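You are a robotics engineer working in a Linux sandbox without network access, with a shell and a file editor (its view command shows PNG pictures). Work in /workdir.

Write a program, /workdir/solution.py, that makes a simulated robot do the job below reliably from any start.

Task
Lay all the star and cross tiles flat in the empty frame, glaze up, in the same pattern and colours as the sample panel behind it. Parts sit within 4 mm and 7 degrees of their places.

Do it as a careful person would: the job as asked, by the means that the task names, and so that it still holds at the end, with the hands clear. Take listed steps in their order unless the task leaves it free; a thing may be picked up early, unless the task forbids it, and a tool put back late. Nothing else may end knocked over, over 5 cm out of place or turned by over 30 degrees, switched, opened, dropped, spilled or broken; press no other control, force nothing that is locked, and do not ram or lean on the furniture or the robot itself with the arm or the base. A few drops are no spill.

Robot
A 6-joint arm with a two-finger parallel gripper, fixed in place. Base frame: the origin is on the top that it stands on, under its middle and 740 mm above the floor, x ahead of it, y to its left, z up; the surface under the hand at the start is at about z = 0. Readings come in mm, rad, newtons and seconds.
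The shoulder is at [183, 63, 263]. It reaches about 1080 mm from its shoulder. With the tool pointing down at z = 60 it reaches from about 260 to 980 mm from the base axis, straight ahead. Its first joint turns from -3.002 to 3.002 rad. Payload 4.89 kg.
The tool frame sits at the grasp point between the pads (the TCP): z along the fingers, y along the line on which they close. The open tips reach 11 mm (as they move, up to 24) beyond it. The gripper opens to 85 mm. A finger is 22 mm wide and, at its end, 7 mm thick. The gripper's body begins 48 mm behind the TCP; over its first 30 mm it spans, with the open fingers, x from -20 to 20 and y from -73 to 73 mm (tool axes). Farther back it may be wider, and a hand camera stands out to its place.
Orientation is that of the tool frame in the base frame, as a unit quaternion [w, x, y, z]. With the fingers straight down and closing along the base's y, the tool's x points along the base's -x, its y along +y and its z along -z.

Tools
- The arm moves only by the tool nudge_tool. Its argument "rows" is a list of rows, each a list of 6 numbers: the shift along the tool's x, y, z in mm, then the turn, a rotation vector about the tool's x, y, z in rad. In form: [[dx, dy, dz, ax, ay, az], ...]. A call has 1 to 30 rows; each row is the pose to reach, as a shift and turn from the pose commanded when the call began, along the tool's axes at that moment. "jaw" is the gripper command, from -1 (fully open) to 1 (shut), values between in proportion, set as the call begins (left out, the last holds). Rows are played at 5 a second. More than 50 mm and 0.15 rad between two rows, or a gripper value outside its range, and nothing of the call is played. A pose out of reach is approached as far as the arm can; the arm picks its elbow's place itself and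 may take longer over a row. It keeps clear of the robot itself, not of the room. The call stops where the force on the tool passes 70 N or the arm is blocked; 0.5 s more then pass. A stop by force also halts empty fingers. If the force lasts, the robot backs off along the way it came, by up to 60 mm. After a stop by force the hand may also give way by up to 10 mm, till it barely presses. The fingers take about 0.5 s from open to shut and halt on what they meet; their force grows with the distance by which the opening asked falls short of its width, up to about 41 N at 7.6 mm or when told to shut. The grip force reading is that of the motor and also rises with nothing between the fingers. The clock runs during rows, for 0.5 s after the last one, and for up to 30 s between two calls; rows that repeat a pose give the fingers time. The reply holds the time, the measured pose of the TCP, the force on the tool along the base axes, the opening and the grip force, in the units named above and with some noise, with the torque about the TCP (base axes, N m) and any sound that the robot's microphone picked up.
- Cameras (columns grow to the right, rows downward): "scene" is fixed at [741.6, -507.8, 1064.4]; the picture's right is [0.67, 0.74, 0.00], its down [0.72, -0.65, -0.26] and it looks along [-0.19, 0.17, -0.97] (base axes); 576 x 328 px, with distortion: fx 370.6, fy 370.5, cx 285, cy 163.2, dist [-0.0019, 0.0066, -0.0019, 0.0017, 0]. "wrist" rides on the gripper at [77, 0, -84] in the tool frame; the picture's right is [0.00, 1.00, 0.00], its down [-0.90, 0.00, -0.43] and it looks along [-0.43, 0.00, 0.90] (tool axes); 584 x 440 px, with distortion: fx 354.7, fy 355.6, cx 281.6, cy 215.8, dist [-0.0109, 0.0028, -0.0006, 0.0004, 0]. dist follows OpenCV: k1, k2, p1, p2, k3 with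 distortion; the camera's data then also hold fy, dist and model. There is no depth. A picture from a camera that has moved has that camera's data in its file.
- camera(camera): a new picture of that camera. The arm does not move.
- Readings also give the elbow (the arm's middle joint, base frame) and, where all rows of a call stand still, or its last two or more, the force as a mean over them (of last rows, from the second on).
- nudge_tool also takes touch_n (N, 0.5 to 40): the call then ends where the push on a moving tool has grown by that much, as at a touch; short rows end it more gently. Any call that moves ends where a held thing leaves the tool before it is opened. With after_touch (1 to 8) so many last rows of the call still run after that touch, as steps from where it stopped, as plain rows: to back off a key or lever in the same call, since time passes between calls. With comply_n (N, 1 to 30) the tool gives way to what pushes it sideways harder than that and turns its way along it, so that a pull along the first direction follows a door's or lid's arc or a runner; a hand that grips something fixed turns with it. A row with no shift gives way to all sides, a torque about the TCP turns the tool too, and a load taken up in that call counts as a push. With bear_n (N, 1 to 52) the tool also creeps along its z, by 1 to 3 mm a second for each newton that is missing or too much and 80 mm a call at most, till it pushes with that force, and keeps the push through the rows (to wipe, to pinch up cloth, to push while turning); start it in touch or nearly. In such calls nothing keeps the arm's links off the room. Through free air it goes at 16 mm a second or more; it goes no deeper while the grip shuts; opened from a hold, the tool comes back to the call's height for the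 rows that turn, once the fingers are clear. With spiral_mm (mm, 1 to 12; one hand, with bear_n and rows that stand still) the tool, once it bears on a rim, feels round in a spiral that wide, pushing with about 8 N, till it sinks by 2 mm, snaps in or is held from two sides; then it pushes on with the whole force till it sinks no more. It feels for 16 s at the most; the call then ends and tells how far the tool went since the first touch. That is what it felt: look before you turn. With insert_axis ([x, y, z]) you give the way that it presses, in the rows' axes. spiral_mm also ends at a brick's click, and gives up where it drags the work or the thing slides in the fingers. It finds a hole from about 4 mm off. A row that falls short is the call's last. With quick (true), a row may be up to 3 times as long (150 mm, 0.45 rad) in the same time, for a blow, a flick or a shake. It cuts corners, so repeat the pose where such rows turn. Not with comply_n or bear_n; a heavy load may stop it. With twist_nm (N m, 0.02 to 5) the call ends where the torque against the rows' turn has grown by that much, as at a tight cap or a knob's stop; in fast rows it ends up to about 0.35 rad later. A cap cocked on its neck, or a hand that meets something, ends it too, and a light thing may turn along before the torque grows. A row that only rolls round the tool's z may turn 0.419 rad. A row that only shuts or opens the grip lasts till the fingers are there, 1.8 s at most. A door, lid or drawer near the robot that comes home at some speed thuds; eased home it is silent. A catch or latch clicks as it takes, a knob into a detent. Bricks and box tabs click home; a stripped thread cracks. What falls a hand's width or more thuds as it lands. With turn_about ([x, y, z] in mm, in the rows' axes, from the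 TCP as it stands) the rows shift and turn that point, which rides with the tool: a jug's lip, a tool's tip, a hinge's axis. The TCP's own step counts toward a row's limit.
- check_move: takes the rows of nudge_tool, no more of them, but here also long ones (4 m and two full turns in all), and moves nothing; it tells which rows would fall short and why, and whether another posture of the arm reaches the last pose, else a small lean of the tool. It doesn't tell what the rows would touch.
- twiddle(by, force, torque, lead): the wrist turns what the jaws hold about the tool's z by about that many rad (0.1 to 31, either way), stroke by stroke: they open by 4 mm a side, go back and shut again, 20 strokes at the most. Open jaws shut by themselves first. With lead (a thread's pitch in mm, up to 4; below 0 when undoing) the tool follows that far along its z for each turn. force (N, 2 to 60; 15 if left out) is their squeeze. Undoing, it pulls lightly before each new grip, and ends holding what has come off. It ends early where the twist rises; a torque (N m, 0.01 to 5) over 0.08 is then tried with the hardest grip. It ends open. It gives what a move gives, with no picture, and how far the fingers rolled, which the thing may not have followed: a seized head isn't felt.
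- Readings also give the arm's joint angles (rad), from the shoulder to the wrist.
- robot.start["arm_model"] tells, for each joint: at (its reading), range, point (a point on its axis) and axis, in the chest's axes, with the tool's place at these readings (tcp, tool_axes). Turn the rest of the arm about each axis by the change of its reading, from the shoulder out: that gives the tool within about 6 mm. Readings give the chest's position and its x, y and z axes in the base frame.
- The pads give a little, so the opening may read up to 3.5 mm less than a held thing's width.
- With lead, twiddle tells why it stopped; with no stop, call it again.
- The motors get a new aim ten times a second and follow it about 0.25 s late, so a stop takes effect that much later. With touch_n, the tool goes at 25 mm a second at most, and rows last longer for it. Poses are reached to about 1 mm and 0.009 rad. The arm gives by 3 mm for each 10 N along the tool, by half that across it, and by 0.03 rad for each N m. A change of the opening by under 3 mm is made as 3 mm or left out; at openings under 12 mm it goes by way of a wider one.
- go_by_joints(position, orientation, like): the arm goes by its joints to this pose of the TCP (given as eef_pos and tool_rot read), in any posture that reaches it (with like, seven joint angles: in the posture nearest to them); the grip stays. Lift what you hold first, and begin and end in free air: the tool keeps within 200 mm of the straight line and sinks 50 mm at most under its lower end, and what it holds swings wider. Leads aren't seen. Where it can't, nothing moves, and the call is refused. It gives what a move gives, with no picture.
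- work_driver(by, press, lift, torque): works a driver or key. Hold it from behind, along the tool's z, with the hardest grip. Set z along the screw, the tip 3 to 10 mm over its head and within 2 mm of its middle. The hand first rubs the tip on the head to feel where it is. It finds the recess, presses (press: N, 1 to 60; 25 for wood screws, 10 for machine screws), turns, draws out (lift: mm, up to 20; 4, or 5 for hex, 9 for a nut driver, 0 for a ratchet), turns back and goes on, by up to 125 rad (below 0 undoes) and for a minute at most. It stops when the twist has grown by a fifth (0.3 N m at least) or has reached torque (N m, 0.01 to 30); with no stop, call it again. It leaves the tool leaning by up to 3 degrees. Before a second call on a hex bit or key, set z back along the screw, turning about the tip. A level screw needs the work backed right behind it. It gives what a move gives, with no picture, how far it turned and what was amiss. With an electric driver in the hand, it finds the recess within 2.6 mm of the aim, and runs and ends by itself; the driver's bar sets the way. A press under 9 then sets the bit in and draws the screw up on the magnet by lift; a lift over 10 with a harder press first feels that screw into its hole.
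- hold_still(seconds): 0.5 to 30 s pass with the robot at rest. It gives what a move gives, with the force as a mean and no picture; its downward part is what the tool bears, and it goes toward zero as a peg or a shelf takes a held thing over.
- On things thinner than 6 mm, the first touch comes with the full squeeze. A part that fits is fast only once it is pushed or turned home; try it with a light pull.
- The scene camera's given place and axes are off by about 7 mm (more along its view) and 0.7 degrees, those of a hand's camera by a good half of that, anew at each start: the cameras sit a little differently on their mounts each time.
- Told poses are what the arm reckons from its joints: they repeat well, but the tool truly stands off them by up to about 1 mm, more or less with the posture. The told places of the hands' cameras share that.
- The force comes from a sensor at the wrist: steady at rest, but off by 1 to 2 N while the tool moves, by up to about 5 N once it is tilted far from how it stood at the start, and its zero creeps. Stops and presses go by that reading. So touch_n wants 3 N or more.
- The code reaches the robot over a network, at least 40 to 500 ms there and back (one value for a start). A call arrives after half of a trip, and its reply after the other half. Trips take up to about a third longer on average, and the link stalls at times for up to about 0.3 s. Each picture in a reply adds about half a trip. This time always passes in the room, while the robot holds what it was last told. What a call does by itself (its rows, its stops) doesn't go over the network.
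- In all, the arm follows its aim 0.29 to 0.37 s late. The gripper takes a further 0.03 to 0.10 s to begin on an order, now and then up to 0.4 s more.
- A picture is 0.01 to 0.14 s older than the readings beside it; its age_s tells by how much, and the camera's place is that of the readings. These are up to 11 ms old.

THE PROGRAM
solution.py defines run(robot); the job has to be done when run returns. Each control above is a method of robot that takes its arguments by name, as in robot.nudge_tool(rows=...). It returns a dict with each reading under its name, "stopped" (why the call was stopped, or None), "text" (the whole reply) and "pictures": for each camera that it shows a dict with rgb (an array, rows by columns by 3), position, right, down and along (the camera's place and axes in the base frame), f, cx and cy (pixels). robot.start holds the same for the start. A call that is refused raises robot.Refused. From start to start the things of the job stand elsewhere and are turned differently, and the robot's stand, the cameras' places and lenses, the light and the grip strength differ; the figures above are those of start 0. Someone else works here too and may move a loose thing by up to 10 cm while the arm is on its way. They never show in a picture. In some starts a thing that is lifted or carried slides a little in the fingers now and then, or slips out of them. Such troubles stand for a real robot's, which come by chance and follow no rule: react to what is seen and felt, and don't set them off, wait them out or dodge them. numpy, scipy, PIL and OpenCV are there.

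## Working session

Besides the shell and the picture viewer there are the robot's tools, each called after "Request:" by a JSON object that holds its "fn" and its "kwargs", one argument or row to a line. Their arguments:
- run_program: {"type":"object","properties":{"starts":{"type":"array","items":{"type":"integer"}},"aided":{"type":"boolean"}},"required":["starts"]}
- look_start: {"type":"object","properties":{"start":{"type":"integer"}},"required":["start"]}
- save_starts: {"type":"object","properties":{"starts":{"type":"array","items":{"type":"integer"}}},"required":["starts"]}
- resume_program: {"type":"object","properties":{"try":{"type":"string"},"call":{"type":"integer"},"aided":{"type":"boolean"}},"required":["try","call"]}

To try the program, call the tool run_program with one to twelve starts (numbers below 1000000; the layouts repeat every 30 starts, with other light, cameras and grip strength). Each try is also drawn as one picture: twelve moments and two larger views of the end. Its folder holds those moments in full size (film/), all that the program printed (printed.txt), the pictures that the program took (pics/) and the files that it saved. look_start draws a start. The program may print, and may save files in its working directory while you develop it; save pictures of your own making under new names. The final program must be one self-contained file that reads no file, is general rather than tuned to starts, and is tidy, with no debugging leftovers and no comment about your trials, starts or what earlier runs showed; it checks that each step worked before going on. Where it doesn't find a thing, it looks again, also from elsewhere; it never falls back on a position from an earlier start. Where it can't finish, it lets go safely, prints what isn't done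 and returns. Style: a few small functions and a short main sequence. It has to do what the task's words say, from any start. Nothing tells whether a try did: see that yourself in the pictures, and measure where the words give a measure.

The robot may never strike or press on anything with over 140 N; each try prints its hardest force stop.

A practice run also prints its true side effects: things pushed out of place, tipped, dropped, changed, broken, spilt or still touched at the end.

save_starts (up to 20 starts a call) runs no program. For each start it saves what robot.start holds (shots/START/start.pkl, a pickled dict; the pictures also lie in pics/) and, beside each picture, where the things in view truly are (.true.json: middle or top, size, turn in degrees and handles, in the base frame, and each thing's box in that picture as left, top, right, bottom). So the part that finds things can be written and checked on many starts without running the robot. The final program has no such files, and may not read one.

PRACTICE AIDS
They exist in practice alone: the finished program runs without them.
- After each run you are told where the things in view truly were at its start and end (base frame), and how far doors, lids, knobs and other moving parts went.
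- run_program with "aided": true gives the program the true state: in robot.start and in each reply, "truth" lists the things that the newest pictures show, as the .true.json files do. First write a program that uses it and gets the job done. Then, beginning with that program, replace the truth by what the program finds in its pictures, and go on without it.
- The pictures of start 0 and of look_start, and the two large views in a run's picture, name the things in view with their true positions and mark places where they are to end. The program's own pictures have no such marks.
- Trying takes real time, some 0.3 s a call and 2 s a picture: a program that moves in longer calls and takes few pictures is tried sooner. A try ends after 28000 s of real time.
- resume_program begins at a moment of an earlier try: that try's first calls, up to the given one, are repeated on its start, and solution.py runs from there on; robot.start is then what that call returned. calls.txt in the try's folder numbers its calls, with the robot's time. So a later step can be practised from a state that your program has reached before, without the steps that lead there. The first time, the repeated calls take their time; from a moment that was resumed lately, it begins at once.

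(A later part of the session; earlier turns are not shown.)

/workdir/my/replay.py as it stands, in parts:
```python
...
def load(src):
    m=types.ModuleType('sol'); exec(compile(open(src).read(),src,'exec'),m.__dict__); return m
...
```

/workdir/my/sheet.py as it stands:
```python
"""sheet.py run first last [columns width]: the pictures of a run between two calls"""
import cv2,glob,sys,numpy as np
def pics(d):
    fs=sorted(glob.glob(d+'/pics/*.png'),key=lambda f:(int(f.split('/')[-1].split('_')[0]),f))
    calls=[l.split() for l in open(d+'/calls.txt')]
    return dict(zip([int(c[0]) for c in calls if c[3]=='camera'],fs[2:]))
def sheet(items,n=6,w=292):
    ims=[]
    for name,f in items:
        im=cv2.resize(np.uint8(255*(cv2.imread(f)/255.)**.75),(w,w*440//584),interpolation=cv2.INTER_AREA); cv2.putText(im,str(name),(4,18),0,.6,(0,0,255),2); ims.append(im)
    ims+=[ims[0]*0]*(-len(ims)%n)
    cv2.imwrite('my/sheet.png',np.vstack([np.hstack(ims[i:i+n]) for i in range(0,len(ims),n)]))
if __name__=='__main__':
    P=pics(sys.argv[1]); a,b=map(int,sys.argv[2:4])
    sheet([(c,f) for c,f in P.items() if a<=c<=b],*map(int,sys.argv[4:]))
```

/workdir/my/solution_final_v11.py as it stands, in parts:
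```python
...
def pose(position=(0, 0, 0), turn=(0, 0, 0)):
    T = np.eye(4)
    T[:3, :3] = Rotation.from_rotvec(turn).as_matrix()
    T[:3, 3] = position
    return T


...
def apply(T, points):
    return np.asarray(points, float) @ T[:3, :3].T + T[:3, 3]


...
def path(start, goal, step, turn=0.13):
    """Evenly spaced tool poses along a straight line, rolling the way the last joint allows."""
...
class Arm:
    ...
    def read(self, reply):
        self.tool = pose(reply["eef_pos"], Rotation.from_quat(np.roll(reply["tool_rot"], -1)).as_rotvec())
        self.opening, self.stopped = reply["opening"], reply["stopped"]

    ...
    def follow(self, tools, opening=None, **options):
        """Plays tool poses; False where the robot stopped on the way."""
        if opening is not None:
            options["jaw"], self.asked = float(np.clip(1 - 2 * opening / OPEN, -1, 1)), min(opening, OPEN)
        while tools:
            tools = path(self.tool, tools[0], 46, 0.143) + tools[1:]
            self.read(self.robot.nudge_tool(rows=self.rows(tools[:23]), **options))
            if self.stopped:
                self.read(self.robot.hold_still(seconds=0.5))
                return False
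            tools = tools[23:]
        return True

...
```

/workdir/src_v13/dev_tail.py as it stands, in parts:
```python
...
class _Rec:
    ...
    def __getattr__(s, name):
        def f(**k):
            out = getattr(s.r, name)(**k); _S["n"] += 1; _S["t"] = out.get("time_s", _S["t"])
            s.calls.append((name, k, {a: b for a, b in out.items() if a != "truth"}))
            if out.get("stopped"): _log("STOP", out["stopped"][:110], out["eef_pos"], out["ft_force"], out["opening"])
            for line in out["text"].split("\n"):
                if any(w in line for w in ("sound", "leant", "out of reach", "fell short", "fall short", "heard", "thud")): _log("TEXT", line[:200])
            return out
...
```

```bash
cd /workdir && cp my/solution_final_v11.py solution.py; for d in runs/049_*; do echo "== $d drops $(grep -c DROP $d/log.txt)"; grep -E "SWEEP|TOPPLE |MOVE_STANDING|NEIGHBOUR|SLID|FAILED|-> None|STOP" $d/log.txt | grep -v "CAN TOPPLE" | sed 's/the force on the tool changed.*ro \?\[/touch [/' | cut -c1-130; done
```

```text
== runs/049_start1 drops 5
[51 124s]   MOVE_STANDING True 1 [ 530.3 -380.   132. ]
[62 172s]   TOPPLE True 0 [ 543.4 -375.7  107.9]
[89 242s]   TOPPLE True 0 [ 651.3 -213.5  114.4]
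[240 544s]   TOPPLE True 0 [ 418.7 -336.3  108. ]
[358 772s]   MOVE_STANDING True 1 [ 447.8 -306.4  140.5]
[369 816s]   TOPPLE True 0 [ 432.6 -305.2  107.4]
== runs/049_start11 drops 4
[75 232s]   TOPPLE True 0 [ 440.7 -404.7  106. ]
[104 317s] STOP stopped in row 19: the force on the tool changed by as much as was asked; the commanded pose now lies on the r [52
[117 363s]   TOPPLE True 0 [ 521.5 -355.   107. ]
[269 688s]   TOPPLE True 0 [ 435.8 -355.7  107.4]
[363 852s] STOP stopped in row 7: the held thing left the tool; the commanded pose is now the measured one [652.8, -311.0, 65.2] [
[364 853s]   LAY FAILED 11 38.3
[457 1006s] STOP stopped in row 1: touch [594.0, -156.1, 45.0] [0.6, 0.0, -0.1] 77.2
[499 1070s] STOP stopped in row 5: the held thing left the tool; the commanded pose is now the measured one [354.8, 81.6, 129.1] [
[500 1072s]   LAY FAILED 12 63.2
== runs/049_start14 drops 6
[114 224s] FALLEN edge@@[413.5 308.   16.7] low5.4 tip174 down-156 n-117 -> None
[120 260s] FALLEN edge@@[420.1 314.4  27.1] low19.4 tip178 down87 n4 -> None
[126 294s] FALLEN edge@@[420.3 314.6  25.8] low17.8 tip179 down-163 n-106 -> None
[140 368s] STOP stopped in row 19: the force on the tool changed by as much as was asked; the commanded pose now lies on the r [20
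[166 463s]   TOPPLE True 0 [216.1 368.3 107.1]
[268 663s]   TOPPLE True 0 [714.  310.5 107.7]
[338 779s] FALLEN edge@@[420.   92.2  46.1] low10.6 tip84 down9 n71 -> None
[352 853s]   TOPPLE True 0 [421.4  71.2 109.4]
== runs/049_start17 drops 5
[29 67s]   grasp FAILED [ 552.1 -121.2   82.2]
[31 68s] CLOSE corner@[ 548.2 -146.4   14. ] y4.3 s0.0 -> None
[74 181s]   MOVE_STANDING True 1 [ 629.3 -435.7  128.1]
[85 229s]   TOPPLE True 0 [ 643.1 -423.9   96.8]
[124 308s] STOP stopped in row 5: the held thing left the tool; the commanded pose is now the measured one [729.4, -211.1, 130.9] 
[125 310s]   LAY FAILED 9 0.0
[141 367s]   TOPPLE True 0 [ 740.  -207.2  107.3]
[204 481s] STOP stopped in row 6: the held thing left the tool; the commanded pose is now the measured one [644.6, -185.0, 89.3] [
[205 483s]   LAY FAILED 4 0.0
[215 499s]   grasp FAILED [ 656.5 -109.2  106.1]
[222 539s]   SLID edge@[ 699.2 -157.5   14. ] y152.0 s0.0
[260 684s]   TOPPLE True 0 [ 775.5 -142.7  108. ]
[273 707s] STOP stopped in row 10: the force on the tool changed by as much as was asked; the commanded pose now lies on the r [49
== runs/049_start21 drops 5
[73 207s]   TOPPLE True 0 [ 479.  -414.3  106.8]
[189 415s] STOP stopped in row 8: touch [496.6, -99.0, 40.2] [0.3, 0.2, 0.6] 0.0
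[192 421s]   SLID edge@[ 484.2 -123.7   28.5] y-30.0 s43.6
[202 444s]   grasp FAILED [ 499.3 -208.3   99. ]
[202 444s]   NEIGHBOUR False edge@[ 484.1 -123.8   28.2] y-29.9 s43.7
[208 459s]   SWEEP_OUT True 1 [ 515.  -133.2  101.6]
[345 708s]   grasp FAILED [ 441.5 -367.2   80.8]
[347 710s] CLOSE edge@[ 457.2 -378.6   14. ] y55.0 s0.0 -> None
[368 750s] STOP stopped in row 6: the held thing left the tool; the commanded pose is now the measured one [499.7, -198.0, 62.3] [
[369 751s]   LAY FAILED 17 63.2
[387 804s] STOP stopped in row 9: touch [431.4, -162.9, 54.3] [-0.2, -0.1, 0.0] 0.0
[390 810s]   SLID corner@[ 406.7 -157.2   30. ] y-89.3 s0.0
[452 918s] STOP stopped in row 5: the held thing left the tool; the commanded pose is now the measured one [325.0, -196.3, 130.4] 
[453 920s]   LAY FAILED 14 63.2
== runs/049_start24 drops 6
[67 144s]   grasp FAILED [687.6 315.5 105.8]
[71 178s] STOP stopped in row 8: touch [680.3, 256.6, 38.0] [0.8, -0.6, 1.1] 0.0
[74 184s]   SLID corner@[704.7 253.8  14. ] y160.1 s0.0
[87 236s] STOP stopped in row 5: the held thing left the tool; the commanded pose is now the measured one [726.9, 187.1, 92.0] [-0
[95 248s]   grasp FAILED [681.2 267.4 124.2]
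[100 288s] STOP stopped in row 9: touch [681.9, 251.7, 38.1] [-1.1, -1.0, 0.1] 0.0
[103 293s]   SLID corner@[701.8 267.3  14. ] y140.6 s0.0
[109 306s]   grasp FAILED [722.7 326.1 104.2]
[109 306s]   grasp FAILED [722.7 326.1 104.2]
[109 306s]   NEIGHBOUR False corner@[408.7  87.9  30. ] y1.1 s0.0
[109 306s]   SWEEP_OUT False 1 [722.7 326.1 104.2]
[115 338s]   grasp FAILED [686.7 340.3 105.2]
[115 338s]   SWEEP_OUT False 2 [686.7 340.3 105.2]
[115 338s]   grasp FAILED [686.7 340.3 105.2]
[115 338s]   NEIGHBOUR False corner@[408.7  87.9  30. ] y1.1 s0.0
[286 660s] STOP stopped in row 10: the force on the tool changed by as much as was asked; the commanded pose now lies on the r [56
[320 725s] STOP stopped in row 12: the force on the tool changed by as much as was asked; the commanded pose now lies on the r [82
[322 727s] STOP stopped in row 3: touch [823.2, 315.7, 45.1] [-0.9, -1.1, -0.2] 21.3
[448 939s] STOP stopped in row 8: touch [426.0, 165.7, 54.1] [-1.0, -0.5, 0.4] 0.0
[451 944s]   SLID edge@[406.4 164.7  30. ] y-87.3 s0.0
[530 1079s]   grasp FAILED [721.7 328.6 104.3]
[534 1111s] STOP stopped in row 8: touch [680.0, 276.3, 38.3] [-0.5, -0.4, 1.2] 0.0
[537 1116s]   SLID corner@[701.1 264.4  14. ] y136.4 s0.0
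[543 1128s]   grasp FAILED [722.2 326.1  97.9]
[543 1128s]   grasp FAILED [722.2 326.1  97.9]
[543 1128s]   NEIGHBOUR False yellow@[527.7 130.8  30. ] y46.4 s0.0
[543 1128s]   SWEEP_OUT False 4 [722.2 326.1  97.9]
== runs/049_start6 drops 7
[110 229s]   MOVE_STANDING True 1 [313.1 379.8 131.5]
[120 273s]   TOPPLE True 0 [300.9 374.7 106.4]
[155 367s]   MOVE_STANDING True 1 [254.1 326.3 130.6]
[166 412s]   TOPPLE True 0 [240.4 328.2 106.3]
[211 516s] STOP stopped in row 5: the held thing left the tool; the commanded pose is now the measured one [165.7, 374.3, 65.6] [-
[221 533s] FALLEN cross@@[112.9 409.   18.5] low1.0 tip156 down135 n-123 -> None
[227 557s] FALLEN cross@@[114.1 412.9  10.4] low3.3 tip180 down-150 n161 -> None
[233 585s] FALLEN cross@@[114.4 412.7  11.7] low2.8 tip177 down152 n-141 -> None
[457 983s] STOP stopped in row 4: touch [185.8, 566.4, 55.0] [-1.2, -1.1, 0.2] 75.6
[461 987s]   LAY FAILED 16 75.6
[511 1091s] STOP stopped in row 5: touch [190.2, 511.3, 55.6] [-0.5, 0.0, 0.4] 51.6
[518 1099s] STOP stopped in row 6: touch [190.3, 511.0, 55.6] [-0.1, 0.5, 0.9] 51.6
[525 1107s] STOP stopped in row 6: touch [190.0, 511.2, 55.8] [-1.2, -0.2, 0.8] 51.6
[532 1115s] STOP stopped in row 5: touch [190.6, 510.2, 55.8] [0.0, 0.1, 0.5] 51.6
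[534 1117s]   LAY FAILED 10 51.6
[552 1149s] STOP stopped in row 8: touch [155.2, 467.9, 54.0] [0.0, -0.6, 0.1] 21.1
[559 1158s] STOP stopped in row 8: touch [155.6, 467.5, 54.1] [0.1, -0.2, 0.5] 21.1
[567 1168s] STOP stopped in row 9: touch [154.9, 467.8, 53.7] [0.1, -0.4, 0.5] 21.1
[574 1177s] STOP stopped in row 9: touch [155.9, 467.7, 54.0] [-0.6, -0.9, 0.9] 21.1
[576 1179s]   LAY FAILED 9 21.1
[595 1212s] STOP stopped in row 6: touch [149.0, 545.0, 58.9] [-0.6, 0.0, 0.7] 21.6
[602 1220s] STOP stopped in row 6: touch [148.7, 545.5, 58.8] [-0.6, -0.8, 1.3] 21.6
[609 1229s] STOP stopped in row 6: touch [148.1, 545.6, 58.7] [0.0, 0.0, 0.6] 21.6
[616 1237s] STOP stopped in row 6: touch [148.9, 546.0, 58.6] [-0.4, -0.8, 1.3] 21.6
[618 1240s]   LAY FAILED 8 21.6
[647 1288s] STOP stopped in row 5: the held thing left the tool; the commanded pose is now the measured one [253.8, 473.1, 65.0] [
[648 1290s]   LAY FAILED 11 38.4
[695 1364s]   LAY FAILED 8 21.6
[697 1372s] STOP stopped in row 19: the force on the tool changed by as much as was asked; the commanded pose now lies on the r [2
[716 1404s] STOP stopped in row 6: touch [147.8, 545.4, 58.3] [-0.7, 0.1, 1.4] 21.1
[723 1412s] STOP stopped in row 6: touch [148.1, 545.9, 58.2] [-0.2, -0.3, 1.7] 21.1
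[730 1421s] STOP stopped in row 6: touch [148.6, 545.3, 58.1] [-0.3, -0.4, 1.9] 21.1
[737 1429s] STOP stopped in row 6: touch [148.7, 545.7, 58.1] [0.4, -0.7, 1.2] 21.1
[739 1432s]   LAY FAILED 8 21.1
[753 1462s] STOP stopped in row 12: the force on the tool changed by as much as was asked; the commanded pose now lies on the r [2
[755 1465s]   grasp FAILED [210.7 778.3  84.6]
[766 1483s] STOP stopped in row 6: touch [185.2, 568.0, 52.0] [-0.8, 0.2, 0.7] 77.3
[773 1491s] STOP stopped in row 6: touch [185.3, 568.0, 52.2] [-0.4, 0.8, 1.2] 77.3
[780 1499s] STOP stopped in row 6: touch [184.5, 567.9, 52.1] [-0.5, 0.3, 0.8] 77.3
[787 1508s] STOP stopped in row 6: touch [184.3, 567.9, 51.8] [-0.6, 0.6, 0.8] 77.3
[789 1510s]   LAY FAILED 16 77.3
[807 1542s] STOP stopped in row 7: touch [246.9, 518.1, 46.6] [-0.4, 0.2, 1.5] 77.3
[825 1567s] STOP stopped in row 4: the held thing left the tool; the commanded pose is now the measured one [247.1, 516.1, 71.7] [
[826 1568s]   LAY FAILED 13 54.5
[843 1596s] STOP stopped in row 6: touch [242.1, 573.9, 54.8] [-0.3, -0.2, 1.7] 51.6
[851 1605s] STOP stopped in row 6: touch [242.5, 573.7, 54.9] [0.1, 0.2, 1.7] 51.6
[858 1613s] STOP stopped in row 6: touch [242.1, 573.4, 55.0] [-0.1, 0.9, 1.7] 51.6
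[865 1621s] STOP stopped in row 6: touch [242.8, 572.6, 55.1] [-0.3, 1.1, 1.3] 51.6
[867 1623s]   LAY FAILED 11 51.6
[880 1648s] STOP stopped in row 8: touch [246.4, 518.5, 53.8] [0.3, 0.2, 0.8] 0.0
[883 1653s]   SLID yellow@[246.3 518.5  30. ] y-1.6 s0.0
[891 1668s] STOP stopped in row 9: touch [247.0, 518.0, 53.9] [-0.2, 0.2, 1.1] 0.0
[894 1673s]   SLID yellow@[246.8 517.6  30. ] y-1.4 s0.0
[907 1699s] STOP stopped in row 6: touch [189.2, 512.1, 55.3] [-0.4, -0.7, 0.5] 51.6
[914 1707s] STOP stopped in row 5: touch [189.0, 511.6, 55.0] [0.1, -0.2, 0.7] 51.6
[921 1715s] STOP stopped in row 6: touch [189.8, 512.4, 55.2] [-0.7, -0.4, 1.6] 51.6
[928 1723s] STOP stopped in row 5: touch [189.2, 511.3, 55.5] [0.0, 0.0, 0.7] 51.6
[930 1725s]   LAY FAILED 10 51.6
[1051 1928s] STOP stopped in row 6: touch [185.2, 567.3, 52.1] [-0.4, 0.1, 1.0] 77.3
[1058 1936s] STOP stopped in row 6: touch [185.5, 566.6, 51.9] [0.2, -0.6, 0.5] 77.3
[1065 1944s] STOP stopped in row 6: touch [185.3, 565.8, 52.1] [0.5, 0.1, 0.6] 77.3
[1072 1952s] STOP stopped in row 5: touch [185.7, 565.3, 52.1] [0.4, -0.5, 0.9] 77.3
[1074 1954s]   LAY FAILED 16 77.3
[1093 1989s] STOP stopped in row 6: touch [185.0, 567.2, 51.8] [0.1, -0.6, 1.3] 77.3
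[1100 1997s] STOP stopped in row 6: touch [184.8, 567.8, 52.0] [0.6, -0.5, 1.3] 77.3
[1107 2005s] STOP stopped in row 6: touch [185.6, 568.4, 51.6] [0.8, -1.0, 1.3] 77.3
[1114 2013s] STOP stopped in row 6: touch [184.5, 567.6, 51.7] [0.7, -0.3, 2.1] 77.3
[1116 2016s]   LAY FAILED 16 77.3
[1135 2050s] STOP stopped in row 5: touch [184.6, 566.2, 52.4] [-0.7, -0.2, 1.4] 77.3
[1142 2059s] STOP stopped in row 6: touch [185.1, 567.2, 51.9] [0.2, -0.8, 0.8] 77.3
[1150 2068s] STOP stopped in row 6: touch [184.6, 566.1, 52.2] [0.4, -0.7, 1.6] 77.3
[1157 2076s] STOP stopped in row 5: touch [184.5, 566.1, 52.0] [-0.4, -0.6, 0.6] 77.3
[1159 2078s]   LAY FAILED 16 77.3
[1170 2096s] FALLEN cross@@[114.7 413.2  10.6] low1.5 tip176 down-47 n58 -> None
[1345 2511s] STOP stopped in row 8: touch [246.3, 516.1, 53.9] [0.5, -0.2, 0.8] 0.0
[1348 2516s]   SLID yellow@[246.7 516.7  30. ] y-0.0 s0.0
[1356 2537s] STOP stopped in row 9: touch [246.8, 516.9, 53.6] [0.7, -0.7, 0.6] 0.0
[1359 2542s]   SLID yellow@[246.8 516.7  30. ] y-0.0 s0.0
[1370 2572s]   LAY FAILED 8 21.1
[1385 2601s]   LAY FAILED 8 21.6
[1387 2609s] STOP stopped in row 19: the force on the tool changed by as much as was asked; the commanded pose now lies on the r [
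[1406 2642s] STOP stopped in row 5: touch [148.7, 547.2, 59.3] [0.4, -1.0, 1.5] 21.1
[1413 2650s] STOP stopped in row 6: touch [149.1, 547.1, 59.3] [0.6, -0.5, 0.4] 21.1
[1420 2659s] STOP stopped in row 5: touch [148.8, 547.5, 59.4] [0.6, -0.9, 0.5] 21.1
[1427 2667s] STOP stopped in row 6: touch [147.8, 547.3, 59.3] [0.6, -1.0, 0.6] 21.1
[1429 2669s]   LAY FAILED 8 21.1
[1443 2701s] STOP stopped in row 12: the force on the tool changed by as much as was asked; the commanded pose now lies on the r [
[1445 2704s]   grasp FAILED [-17.7 503.   85.1]
[1453 2718s]   LAY FAILED 8 21.1
[1473 2758s] STOP stopped in row 6: touch [147.4, 547.2, 64.3] [0.6, -1.1, 2.2] 21.6
[1480 2767s] STOP stopped in row 7: touch [147.1, 546.9, 59.9] [0.9, -0.3, 0.9] 21.6
[1488 2776s] STOP stopped in row 7: touch [147.0, 546.9, 59.9] [0.3, -0.7, 0.7] 21.6
[1495 2785s] STOP stopped in row 7: touch [147.7, 546.2, 59.6] [0.1, -0.4, 0.6] 21.6
[1497 2787s]   LAY FAILED 8 21.6
[1499 2795s] STOP stopped in row 19: the force on the tool changed by as much as was asked; the commanded pose now lies on the r [
[1518 2831s] STOP stopped in row 6: touch [184.2, 567.9, 53.2] [0.4, -0.5, 1.1] 77.3
[1525 2840s] STOP stopped in row 6: touch [184.4, 568.1, 53.0] [0.1, -0.4, 1.2] 77.3
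[1532 2848s] STOP stopped in row 6: touch [185.2, 567.1, 53.1] [-0.1, -0.6, 1.0] 77.3
[1539 2856s] STOP stopped in row 5: touch [185.1, 567.1, 53.3] [-0.1, 0.4, 0.2] 77.3
[1541 2858s]   LAY FAILED 16 77.3
[1560 2891s] STOP stopped in row 6: touch [185.6, 566.9, 52.8] [0.4, 0.0, 0.5] 77.3
[1567 2899s] STOP stopped in row 5: touch [185.6, 567.2, 53.0] [0.4, -0.9, 0.8] 77.3
[1574 2907s] STOP stopped in row 6: touch [185.3, 567.4, 52.7] [-0.2, 0.2, 0.9] 77.3
[1582 2916s] STOP stopped in row 6: touch [185.5, 567.8, 52.8] [-0.1, -0.3, 1.2] 77.3
[1584 2918s]   LAY FAILED 16 77.3
== runs/049_start7 drops 5
[85 193s]   MOVE_STANDING True 1 [ 825.3 -107.3  131.1]
[95 238s]   TOPPLE True 0 [831.8 -94.9 106.5]
[163 440s]   TOPPLE True 0 [ 730.2 -151.   107.3]
[210 564s] STOP stopped in row 19: the force on the tool changed by as much as was asked; the commanded pose now lies on the r [73
[213 569s]   MOVE_STANDING True 1 [ 732.5 -197.9  134.5]
[223 620s]   TOPPLE True 0 [ 726.  -208.3  107.6]
[401 1015s]   TOPPLE True 0 [ 374.9 -491.7  107.2]
[469 1129s] STOP stopped in row 7: the held thing left the tool; the commanded pose is now the measured one [339.7, -188.2, 130.1]
[470 1130s]   LAY FAILED 14 63.4
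[507 1193s] STOP stopped in row 5: the held thing left the tool; the commanded pose is now the measured one [373.0, -249.2, 62.8] 
[508 1194s]   LAY FAILED 15 63.4
```

```bash
cd /workdir; cmp solution.py my/solution_final_v11.py && echo "v11 in place"; grep -vE "STOP|  held" runs/049_start6/log.txt | sed -n '/^\[19[0-9] /,/^\[62[0-9] /p' | grep -v "  grasp cost [0-9]\.\| ok " | cut -c1-190 | head -70
```

```text
v11 in place
[192 462s] DROP 10 cross@@[156.  431.7  73.7] low46.1 tip64 down-135 n51
[196 467s] LOOK_FOR [166.8 444.4 121.6] {'cross': 1} -> {} ['yellow@[ 83.5 367.4  14. ] y16.7 s0.0', 'cross@@[ 90.  423.9  13.9] low0.4 tip170 down-171 n173']
[196 467s] cross@[411.4 647.3  14. ] y50.4 s0.0 -> 10 OPEN 
[200 475s] inspect 3 2:0.9/0.4 3:1.6/1.2 5:1.0/0.4
[204 481s] FALLEN cross@@[ 90.  423.9  13.9] low0.4 tip170 down-171 n173 -> cross@@[ 91.1 424.    7. ] low0.0 tip180 down-0 n8
[212 517s]   set aside corner@[231.4 684.3  30. ] y-129.0 s0.0
[217 525s] LOOK_FOR [166.1 374.  115.7] {'cross': 1} -> {} ['yellow@[ 83.5 367.4  14. ] y16.7 s0.0', 'blue@[127.9 259.   14. ] y10.2 s0.0', 'cross@@[112.9 409.   18.5] low1.0 tip156 down135 
[221 533s] FALLEN cross@@[112.9 409.   18.5] low1.0 tip156 down135 n-123 -> None
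[223 548s] LOOK_FOR [111.3 406.6  12.1] {'cross': 1} -> {} ['white@[ -2.8 436.6  14. ] y5.5 s0.0', 'yellow@[ 83.5 367.4  14. ] y16.7 s0.0', 'blue@[127.9 259.   14. ] y10.2 s0.0', 'cross@@[11
[227 557s] FALLEN cross@@[114.1 412.9  10.4] low3.3 tip180 down-150 n161 -> None
[229 575s] LOOK_FOR [114.1 412.9   3.4] {'cross': 1} -> {} ['white@[ -2.8 436.6  14. ] y5.5 s0.0', 'yellow@[ 83.5 367.4  14. ] y16.7 s0.0', 'cross@@[114.4 412.7  11.7] low2.8 tip177 down152 
[233 585s] FALLEN cross@@[114.4 412.7  11.7] low2.8 tip177 down152 n-141 -> None
[235 602s] LOOK_FOR [114.1 412.5   4.7] {'cross': 1} -> {} ['white@[ -2.8 436.6  14. ] y5.5 s0.0', 'yellow@[ 83.5 367.4  14. ] y16.7 s0.0', 'cross@@[114.7 413.2  10.6] low1.5 tip176 down-47 
[306 735s] DROP 8 edge@@[352.2 581.   64.6] low40.7 tip64 down90 n-1
[310 740s] LOOK_FOR [376.  580.6 106.8] {'edge': 1} -> {} ['edge@[327.3 580.9  45.7] y-89.9 s5.7']
[310 740s] edge@[397.6 792.4  14. ] y-124.3 s0.0 -> 8 OPEN 
[314 746s] inspect 7 0:0.1/0.6 1:0.4/0.6 2:0.9/0.4 3:1.6/1.0 4:0.6/0.0 5:0.9/0.4 9:0.3/0.1
[318 753s] CLOSE edge@[327.3 580.3  45.7] y-89.9 s5.7 -> edge@[326.4 581.   43.6] y-89.9 s1.6
[332 778s] edge@[327.3 580.3  45.7] y-89.9 s5.7 -> 6 OPEN 6:5.4/0.7
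[336 782s] inspect 7 0:0.1/0.6 1:1.2/0.0 2:0.9/0.4 3:1.7/1.0 4:0.6/0.0 5:1.0/0.4 6:5.5/0.7 9:0.3/0.1
[352 805s] edge@[288.6 630.1  30. ] y141.3 s0.0 -> 6 OPEN 6:4.1/0.2
[356 810s] inspect 7 0:0.1/0.6 1:1.4/0.2 2:0.8/0.4 3:1.5/1.0 4:0.7/0.0 5:1.0/0.4 6:4.2/0.2 9:0.3/0.1
[362 819s]   grasp cost 10.0 w 21.4 got 21.1 tilt 0 direct True [274.6 611.7  50.9]
[391 864s]   grasp cost 20.0 w 37.6 got 37.7 tilt 10 direct False [375.6 856.1  26.5]
[394 874s]   set aside edge@[453.2 774.4  15.2] y50.5 s0.1
[394 874s] edge@[395.7 852.2  14. ] y68.2 s0.0 -> 8 OPEN 
[419 918s]   grasp cost 17.7 w 21.4 got 21.6 tilt 26 direct False [191.7 955.6  28.8]
[422 927s]   set aside edge@[270.1 836.8  15.2] y20.5 s0.4
[422 927s] edge@[201.6 937.8  14. ] y28.1 s0.0 -> 7 OPEN 
[451 976s] FRAME REFOUND True [216.3 541.7  -0. ] 50.54
[461 987s]   LAY FAILED 16 75.6
[464 996s]   set aside yellow@[347.1 433.8  15. ] y-9.6 s0.2
[464 996s] yellow@[ 83.5 367.4  14. ] y16.7 s0.0 -> 16 OPEN 7:2.3/0.1
[468 1001s] inspect 7 0:0.1/0.6 1:1.4/0.3 2:1.0/0.4 3:1.7/0.9 4:0.4/0.0 5:0.8/0.4 6:1.1/0.3
[497 1069s] LOOK_FOR [171.8 487.4  14. ] {'edge': 1, 'cross': 1} -> {} ['cross@@[114.7 413.2  10.6] low1.5 tip176 down-47 n58', 'edge@[185.1 628.4  30. ] y-125.7 s0.0', 'edge@[138.3 574.9  3
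[497 1069s] survey 18 {}
[501 1075s] CLOSE cross@[193.7 564.1  45. ] y8.1 s1.6 -> cross@[193.3 563.7  44.6] y8.0 s0.5
[534 1117s]   LAY FAILED 10 51.6
[537 1126s]   set aside cross@[271.3 341.6  15.4] y20.5 s0.1
[537 1126s] cross@[193.7 564.1  45. ] y8.1 s1.6 -> 10 OPEN 7:8.3/3.8
[541 1130s] inspect 7 0:0.1/0.6 1:1.4/0.3 2:0.9/0.5 3:1.8/0.9 4:0.8/0.1 5:1.1/0.4 6:1.1/0.3 7:8.2/3.8
[576 1179s]   LAY FAILED 9 21.1
[579 1189s]   set aside edge@[ 28.2 327.5  15.2] y-39.5 s0.2
[579 1189s] edge@[218.8 566.8  30. ] y-84.0 s0.0 -> 9 OPEN 7:8.0/3.8
[583 1193s] inspect 7 0:0.2/0.8 1:1.5/0.2 2:1.2/0.4 3:1.8/0.9 4:0.4/0.0 5:0.7/0.4 6:1.2/0.2 7:8.2/3.8
[618 1240s]   LAY FAILED 8 21.6
[621 1250s]   set aside edge@[194.9 791.6  15.4] y-129.4 s0.1
```

```bash
cd /workdir && grep -vE "  held" runs/049_start24/log.txt | sed -n '/^\[5[0-9] /,/^\[12[0-9] /p' | cut -c1-190 | head -50
```

```text
[53 115s]   grasp cost 0.0 w 9.7 got 9.7 tilt 0 direct True [608.8 376.2  31.7]
[55 122s] DROP 1 corner@@[650.5 243.7  64.7] low41.1 tip64 down-0 n-46
[59 128s] LOOK_FOR [661.7 218.2 106.7] {'corner': 1} -> {} ['cross@[741.4 135.1  14. ] y24.9 s0.0', 'edge@[761.9 317.2  14. ] y7.5 s0.0', 'edge@[734.2 223.6  14. ] y-1.3 s0.0', 'corner@@[684
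[59 128s] corner@[625.9 357.5  14. ] y121.0 s0.0 -> 1 OPEN 
[63 137s] inspect 1 0:0.3/0.2
[67 144s] FALLEN corner@@[684.7 243.6  15.3] low7.6 tip176 down51 n19 -> corner@@[685.8 244.9   7. ] low0.0 tip180 down-0 n70
[67 144s]   grasp FAILED [687.6 315.5 105.8]
[67 144s]   WAYS OUT 8 [array([ 0., 28.,  0.])]
[71 178s] STOP stopped in row 8: the force on the tool changed by as much as was asked; the commanded pose now lies on the ro [680.3, 256.6, 38.0] [0.8, -0.6, 1.1] 0.0
[74 184s]   SLID corner@[704.7 253.8  14. ] y160.1 s0.0
[76 187s] LOOK_FOR [680.4 284.8  84.3] {'corner': 1} -> {} ['edge@[761.9 317.2  14. ] y7.5 s0.0', 'edge@[744.7 402.1  14. ] y-3.5 s0.0', 'edge@[734.2 223.6  14. ] y-1.3 s0.0', 'corner@@[686.
[80 196s] FALLEN corner@@[686.3 273.    8.8] low1.1 tip178 down13 n57 -> corner@@[686.1 272.5   7. ] low0.0 tip180 down-0 n69
[86 234s]   grasp cost 3.8 w 9.7 got 9.7 tilt 0 direct True [691.3 260.1  31.9]
[87 236s] STOP stopped in row 5: the held thing left the tool; the commanded pose is now the measured one [726.9, 187.1, 92.0] [-0.3, -0.3, -1.4] 0.0
[88 237s]   set aside corner@[408.7  87.9  30. ] y1.1 s0.0
[91 240s] LOOK_FOR [726.6 187.  141.7] {'corner': 1} -> {} ['cross@[741.4 135.1  14. ] y24.9 s0.0', 'edge@[858.1 248.9  14. ] y3.3 s0.0', 'edge@[761.9 317.2  14. ] y7.5 s0.0', 'edge@[734.2 2
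[95 248s] FALLEN corner@@[681.8 264.2   8.9] low0.2 tip175 down-78 n128 -> corner@@[681.  265.2   7. ] low0.0 tip180 down-0 n51
[95 248s]   grasp FAILED [681.2 267.4 124.2]
[95 248s]   WAYS OUT 12 [array([4., 0., 0.])]
[100 288s] STOP stopped in row 9: the force on the tool changed by as much as was asked; the commanded pose now lies on the ro [681.9, 251.7, 38.1] [-1.1, -1.0, 0.1] 0.0
[103 293s]   SLID corner@[701.8 267.3  14. ] y140.6 s0.0
[105 295s] LOOK_FOR [685.3 252.2  85.5] {'corner': 1} -> {} ['cross@[741.4 135.1  14. ] y24.9 s0.0', 'edge@[761.9 317.2  14. ] y7.5 s0.0', 'edge@[734.2 223.6  14. ] y-1.3 s0.0', 'corner@@[68
[109 306s] FALLEN corner@@[684.3 264.9  13.4] low6.3 tip180 down-121 n170 -> corner@@[684.1 265.1   7. ] low0.0 tip180 down-0 n49
[109 306s]   grasp FAILED [722.7 326.1 104.2]
[109 306s]   grasp FAILED [722.7 326.1 104.2]
[109 306s]   NEIGHBOUR False corner@[408.7  87.9  30. ] y1.1 s0.0
[109 306s]   WAYS OUT 0 []
[109 306s]   SWEEP_OUT False 1 [722.7 326.1 104.2]
[109 306s]   WAYS OUT 0 []
[111 329s] LOOK_FOR [722.7 326.1 104.2] {'corner': 1} -> {} ['edge@[761.9 317.2  14. ] y7.5 s0.0', 'edge@[839.5 385.3  14. ] y-10.9 s0.0', 'edge@[744.7 402.1  14. ] y-3.5 s0.0', 'edge@[734.2
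[115 338s] FALLEN corner@@[685.1 268.5  15.6] low6.3 tip172 down173 n-122 -> corner@@[683.9 265.5   7. ] low0.0 tip180 down-0 n49
[115 338s]   grasp FAILED [686.7 340.3 105.2]
[115 338s]   WAYS OUT 0 []
[115 338s]   SWEEP_OUT False 2 [686.7 340.3 105.2]
[115 338s]   WAYS OUT 0 []
[115 338s]   grasp FAILED [686.7 340.3 105.2]
[115 338s]   NEIGHBOUR False corner@[408.7  87.9  30. ] y1.1 s0.0
[117 361s] LOOK_FOR [686.7 340.3 105.2] {'corner': 1} -> {} ['edge@[761.9 317.2  14. ] y7.5 s0.0', 'edge@[744.7 402.1  14. ] y-3.5 s0.0', 'edge@[734.2 223.6  14. ] y-1.3 s0.0', 'corner@@[683
[123 377s]   grasp cost 0.0 w 21.4 got 21.3 tilt 0 direct True [734.1 247.8  28.3]
```

```bash
cd /workdir && grep -vE "  held|STOP" runs/049_start6/log.txt | sed -n '/^\[42[0-9] /,/^\[46[0-9] /p' | cut -c1-190; python3 my/sheet.py runs/049_start6 424 470 4 400 && cp my/sheet.png my/sheetA.png; python3 my/sheet.py runs/049_start6 213 235 4 400 && cp my/sheet.png my/sheetB.png; python3 my/sheet.py runs/049_start24 104 116 3 400; cp my/sheet.png my/sheetC.png
```

```text
[422 927s]   set aside edge@[270.1 836.8  15.2] y20.5 s0.4
[422 927s] edge@[201.6 937.8  14. ] y28.1 s0.0 -> 7 OPEN 
[428 936s]   grasp cost 0.0 w 21.4 got 21.6 tilt 0 direct True [262.4 860.5  29.2]
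[437 953s] edge@[270.1 836.8  15.2] y20.5 s0.4 -> 7 ok 7:2.3/0.1
[443 965s]   grasp cost 0.0 w 77.2 got 77.3 tilt 0 direct True [ 82.3 367.4  21.6]
[451 976s] FRAME REFOUND True [216.3 541.7  -0. ] 50.54
[461 987s]   LAY FAILED 16 75.6
```

View /workdir/my/sheetA.png

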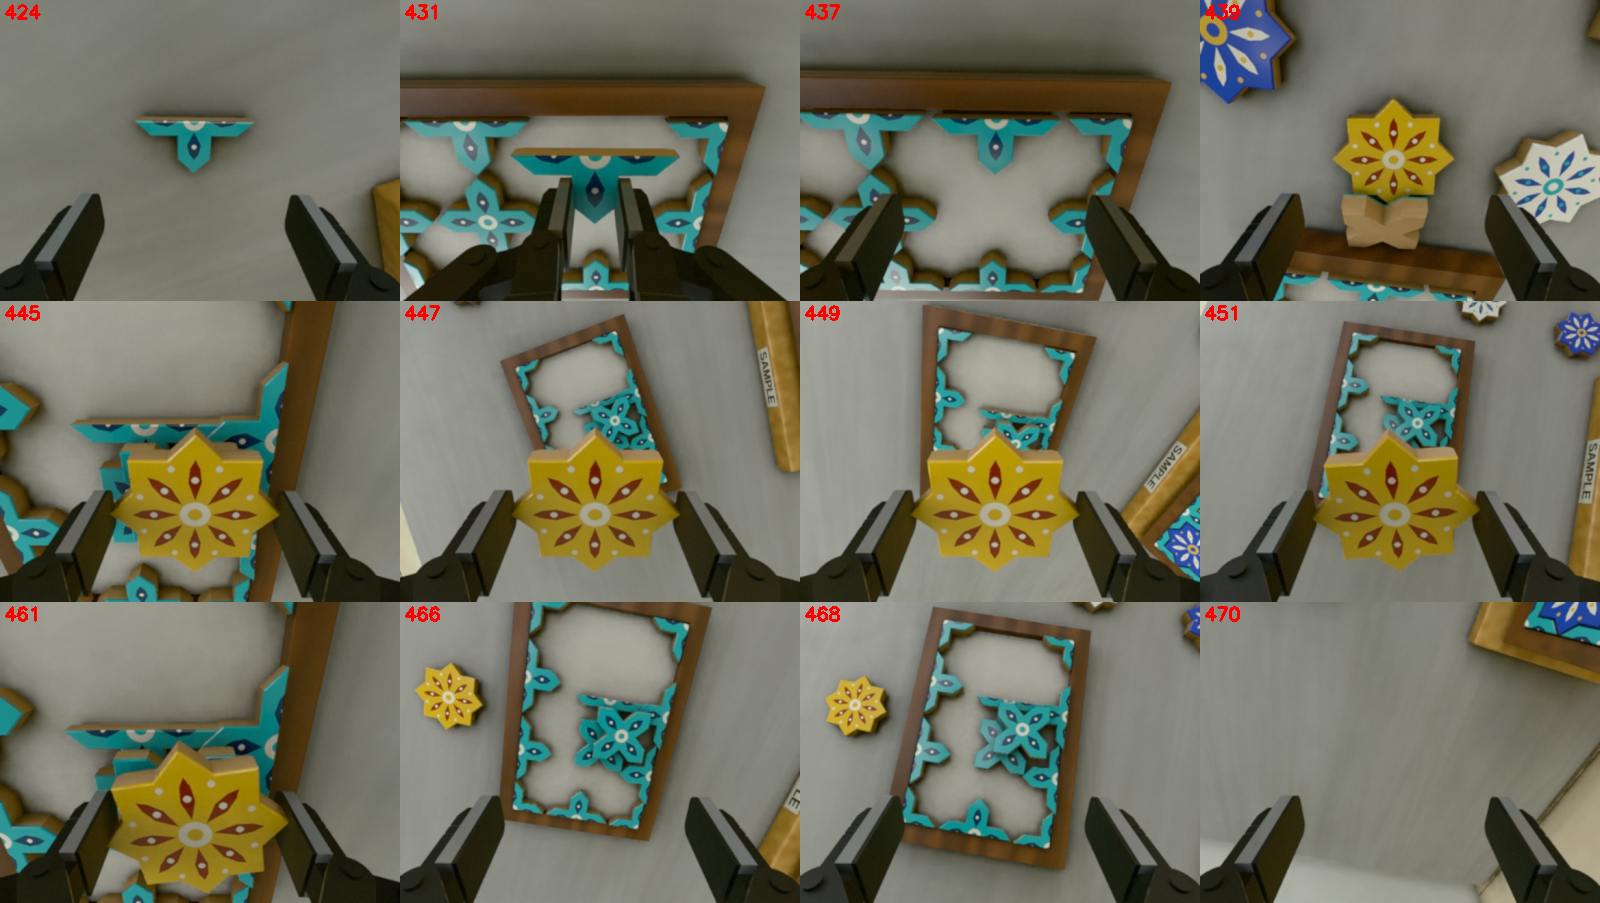

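```bash
cd /workdir && python3 - <<'EOF'
import pickle,numpy as np,sys
sys.path.insert(0,'my'); import replay
m=replay.load('my/solution_final_v11.py')
from scipy.spatial.transform import Rotation as R
np.set_printoptions(suppress=True,precision=1,linewidth=200)
start,calls=pickle.load(open('runs/049_start6/rec.pkl','rb'))
T=None
for i,(n,k,o) in enumerate(calls,1):
    if 436<=i<=447:
        print(i,n,{a:b for a,b in k.items() if a!='rows'},o.get('eef_pos'),o.get('ft_force'),o.get('opening'),o.get('stopped'), o.get('time_s'))
        if n=='nudge_tool': print('     ',[m.apply(T,r[:3]).round().tolist() for r in k['rows']])
        if n=='nudge_tool': print('     ',o['text'][-200:].replace('\n',' | '))
    if 'eef_pos' in o: T=m.pose(o['eef_pos'],R.from_quat(np.roll(o['tool_rot'],-1)).as_rotvec())
EOF
ls runs/049_start6; grep -n "" runs/049_start6/printed.txt | head
```

```text
436 nudge_tool {'jaw': -1.0} [202.8, 603.5, 85.2] [0.1, 0.1, -1.2] 85.2 None 952.6
      [[203.0, 604.0, 85.0]]
       1.576, 1.798] | elbow: [157.0, 219.0, 614.0] | joints allow a turn about the tool's z of: [1.222, -4.712] | chest position: [0.0, 0.1, 262.9] | chest axes: [[1.0, 0.0, 0.0], [0.0, 1.0, 0.0], [0.0, 0.0, 1.0]]
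437 camera {'camera': 'wrist'} None None None None None
438 nudge_tool {'jaw': -1.0} [82.1, 367.7, 71.9] [-0.2, -1.1, -0.5] 85.2 None 957.5
      [[194.0, 587.0, 84.0], [186.0, 570.0, 83.0], [177.0, 553.0, 83.0], [168.0, 536.0, 82.0], [160.0, 519.0, 81.0], [151.0, 502.0, 80.0], [143.0, 485.0, 79.0], [134.0, 468.0, 78.0], [126.0, 452.0, 77.0], [117.0, 435.0, 76.0], [109.0, 418.0, 75.0], [100.0, 401.0, 74.0], [91.0, 384.0, 74.0], [83.0, 368.0, 73.0]]
      4, 1.566, 0.063] | elbow: [94.0, 89.0, 677.2] | joints allow a turn about the tool's z of: [2.967, -2.967] | chest position: [0.0, 0.1, 262.9] | chest axes: [[1.0, 0.0, 0.0], [0.0, 1.0, 0.0], [0.0, 0.0, 1.0]]
439 camera {'camera': 'wrist'} None None None None None
440 check_move {} None None None None None
441 nudge_tool {'jaw': -1.0} [82.9, 368.1, 42.5] [-0.5, -0.5, 0.1] 85.2 None 960.3
      [[82.0, 367.0, 57.0], [83.0, 367.0, 42.0], [83.0, 367.0, 42.0], [83.0, 367.0, 42.0]]
       1.566, 0.059] | elbow: [113.9, 132.3, 663.0] | joints allow a turn about the tool's z of: [2.967, -2.967] | chest position: [0.0, 0.1, 262.9] | chest axes: [[1.0, 0.0, 0.0], [0.0, 1.0, 0.0], [0.0, 0.0, 1.0]]
442 nudge_tool {'touch_n': 4} [82.4, 367.6, 21.4] [-0.6, -0.5, -0.5] 85.2 None 963.5
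      [[82.0, 368.0, 42.0], [82.0, 368.0, 40.0], [82.0, 368.0, 38.0], [82.0, 368.0, 36.0], [82.0, 368.0, 35.0], [82.0, 368.0, 33.0], [82.0, 368.0, 31.0], [82.0, 368.0, 29.0], [82.0, 368.0, 27.0], [82.0, 368.0, 25.0], [82.0, 368.0, 24.0], [82.0, 368.0, 22.0]]
       1.574, 0.068] | elbow: [127.1, 163.0, 649.9] | joints allow a turn about the tool's z of: [2.967, -2.967] | chest position: [0.0, 0.1, 262.9] | chest axes: [[1.0, 0.0, 0.0], [0.0, 1.0, 0.0], [0.0, 0.0, 1.0]]
443 nudge_tool {'jaw': -0.48705882352941177} [82.3, 367.4, 21.6] [-1.0, -0.3, 0.1] 77.3 None 965.1
      [[82.0, 368.0, 21.0], [82.0, 368.0, 21.0], [82.0, 368.0, 21.0]]
       1.574, 0.061] | elbow: [127.0, 162.1, 649.9] | joints allow a turn about the tool's z of: [2.967, -2.967] | chest position: [0.0, 0.1, 262.9] | chest axes: [[1.0, 0.0, 0.0], [0.0, 1.0, 0.0], [0.0, 0.0, 1.0]]
444 nudge_tool {} [186.0, 567.0, 65.6] [-1.6, -2.8, 8.6] 77.3 None 967.5
      [[82.0, 367.0, 62.0], [99.0, 401.0, 62.0], [116.0, 434.0, 62.0], [133.0, 467.0, 62.0], [151.0, 500.0, 62.0], [168.0, 533.0, 62.0], [185.0, 567.0, 62.0], [185.0, 567.0, 62.0]]
       | elbow: [152.9, 210.0, 621.0] | joints allow a turn about the tool's z of: [2.793, -3.142] | chest position: [0.0, 0.1, 262.9] | chest axes: [[1.0, 0.0, 0.0001], [0.0, 1.0, 0.0002], [-0.0001, -0.0002, 1.0]]
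445 camera {'camera': 'wrist'} None None None None None
446 nudge_tool {} [251.4, 563.2, 299.1] [0.0, -0.7, -1.6] 77.3 None 970.2
      [[186.0, 567.0, 85.0], [197.0, 566.0, 122.0], [208.0, 566.0, 158.0], [219.0, 565.0, 194.0], [230.0, 565.0, 231.0], [241.0, 564.0, 267.0], [252.0, 564.0, 303.0]]
       1.428, 0.401] | elbow: [153.0, 144.1, 651.9] | joints allow a turn about the tool's z of: [2.618, -3.316] | chest position: [0.0, 0.1, 262.9] | chest axes: [[1.0, 0.0, 0.0], [0.0, 1.0, 0.0], [0.0, 0.0, 1.0]]
447 camera {'camera': 'wrist'} None None None None None
calls.txt
film
film.png
log.txt
pics
printed.txt
rec.pkl
solution.py
1:Not done: these tiles aren't in their places: edge, cross, yellow
```

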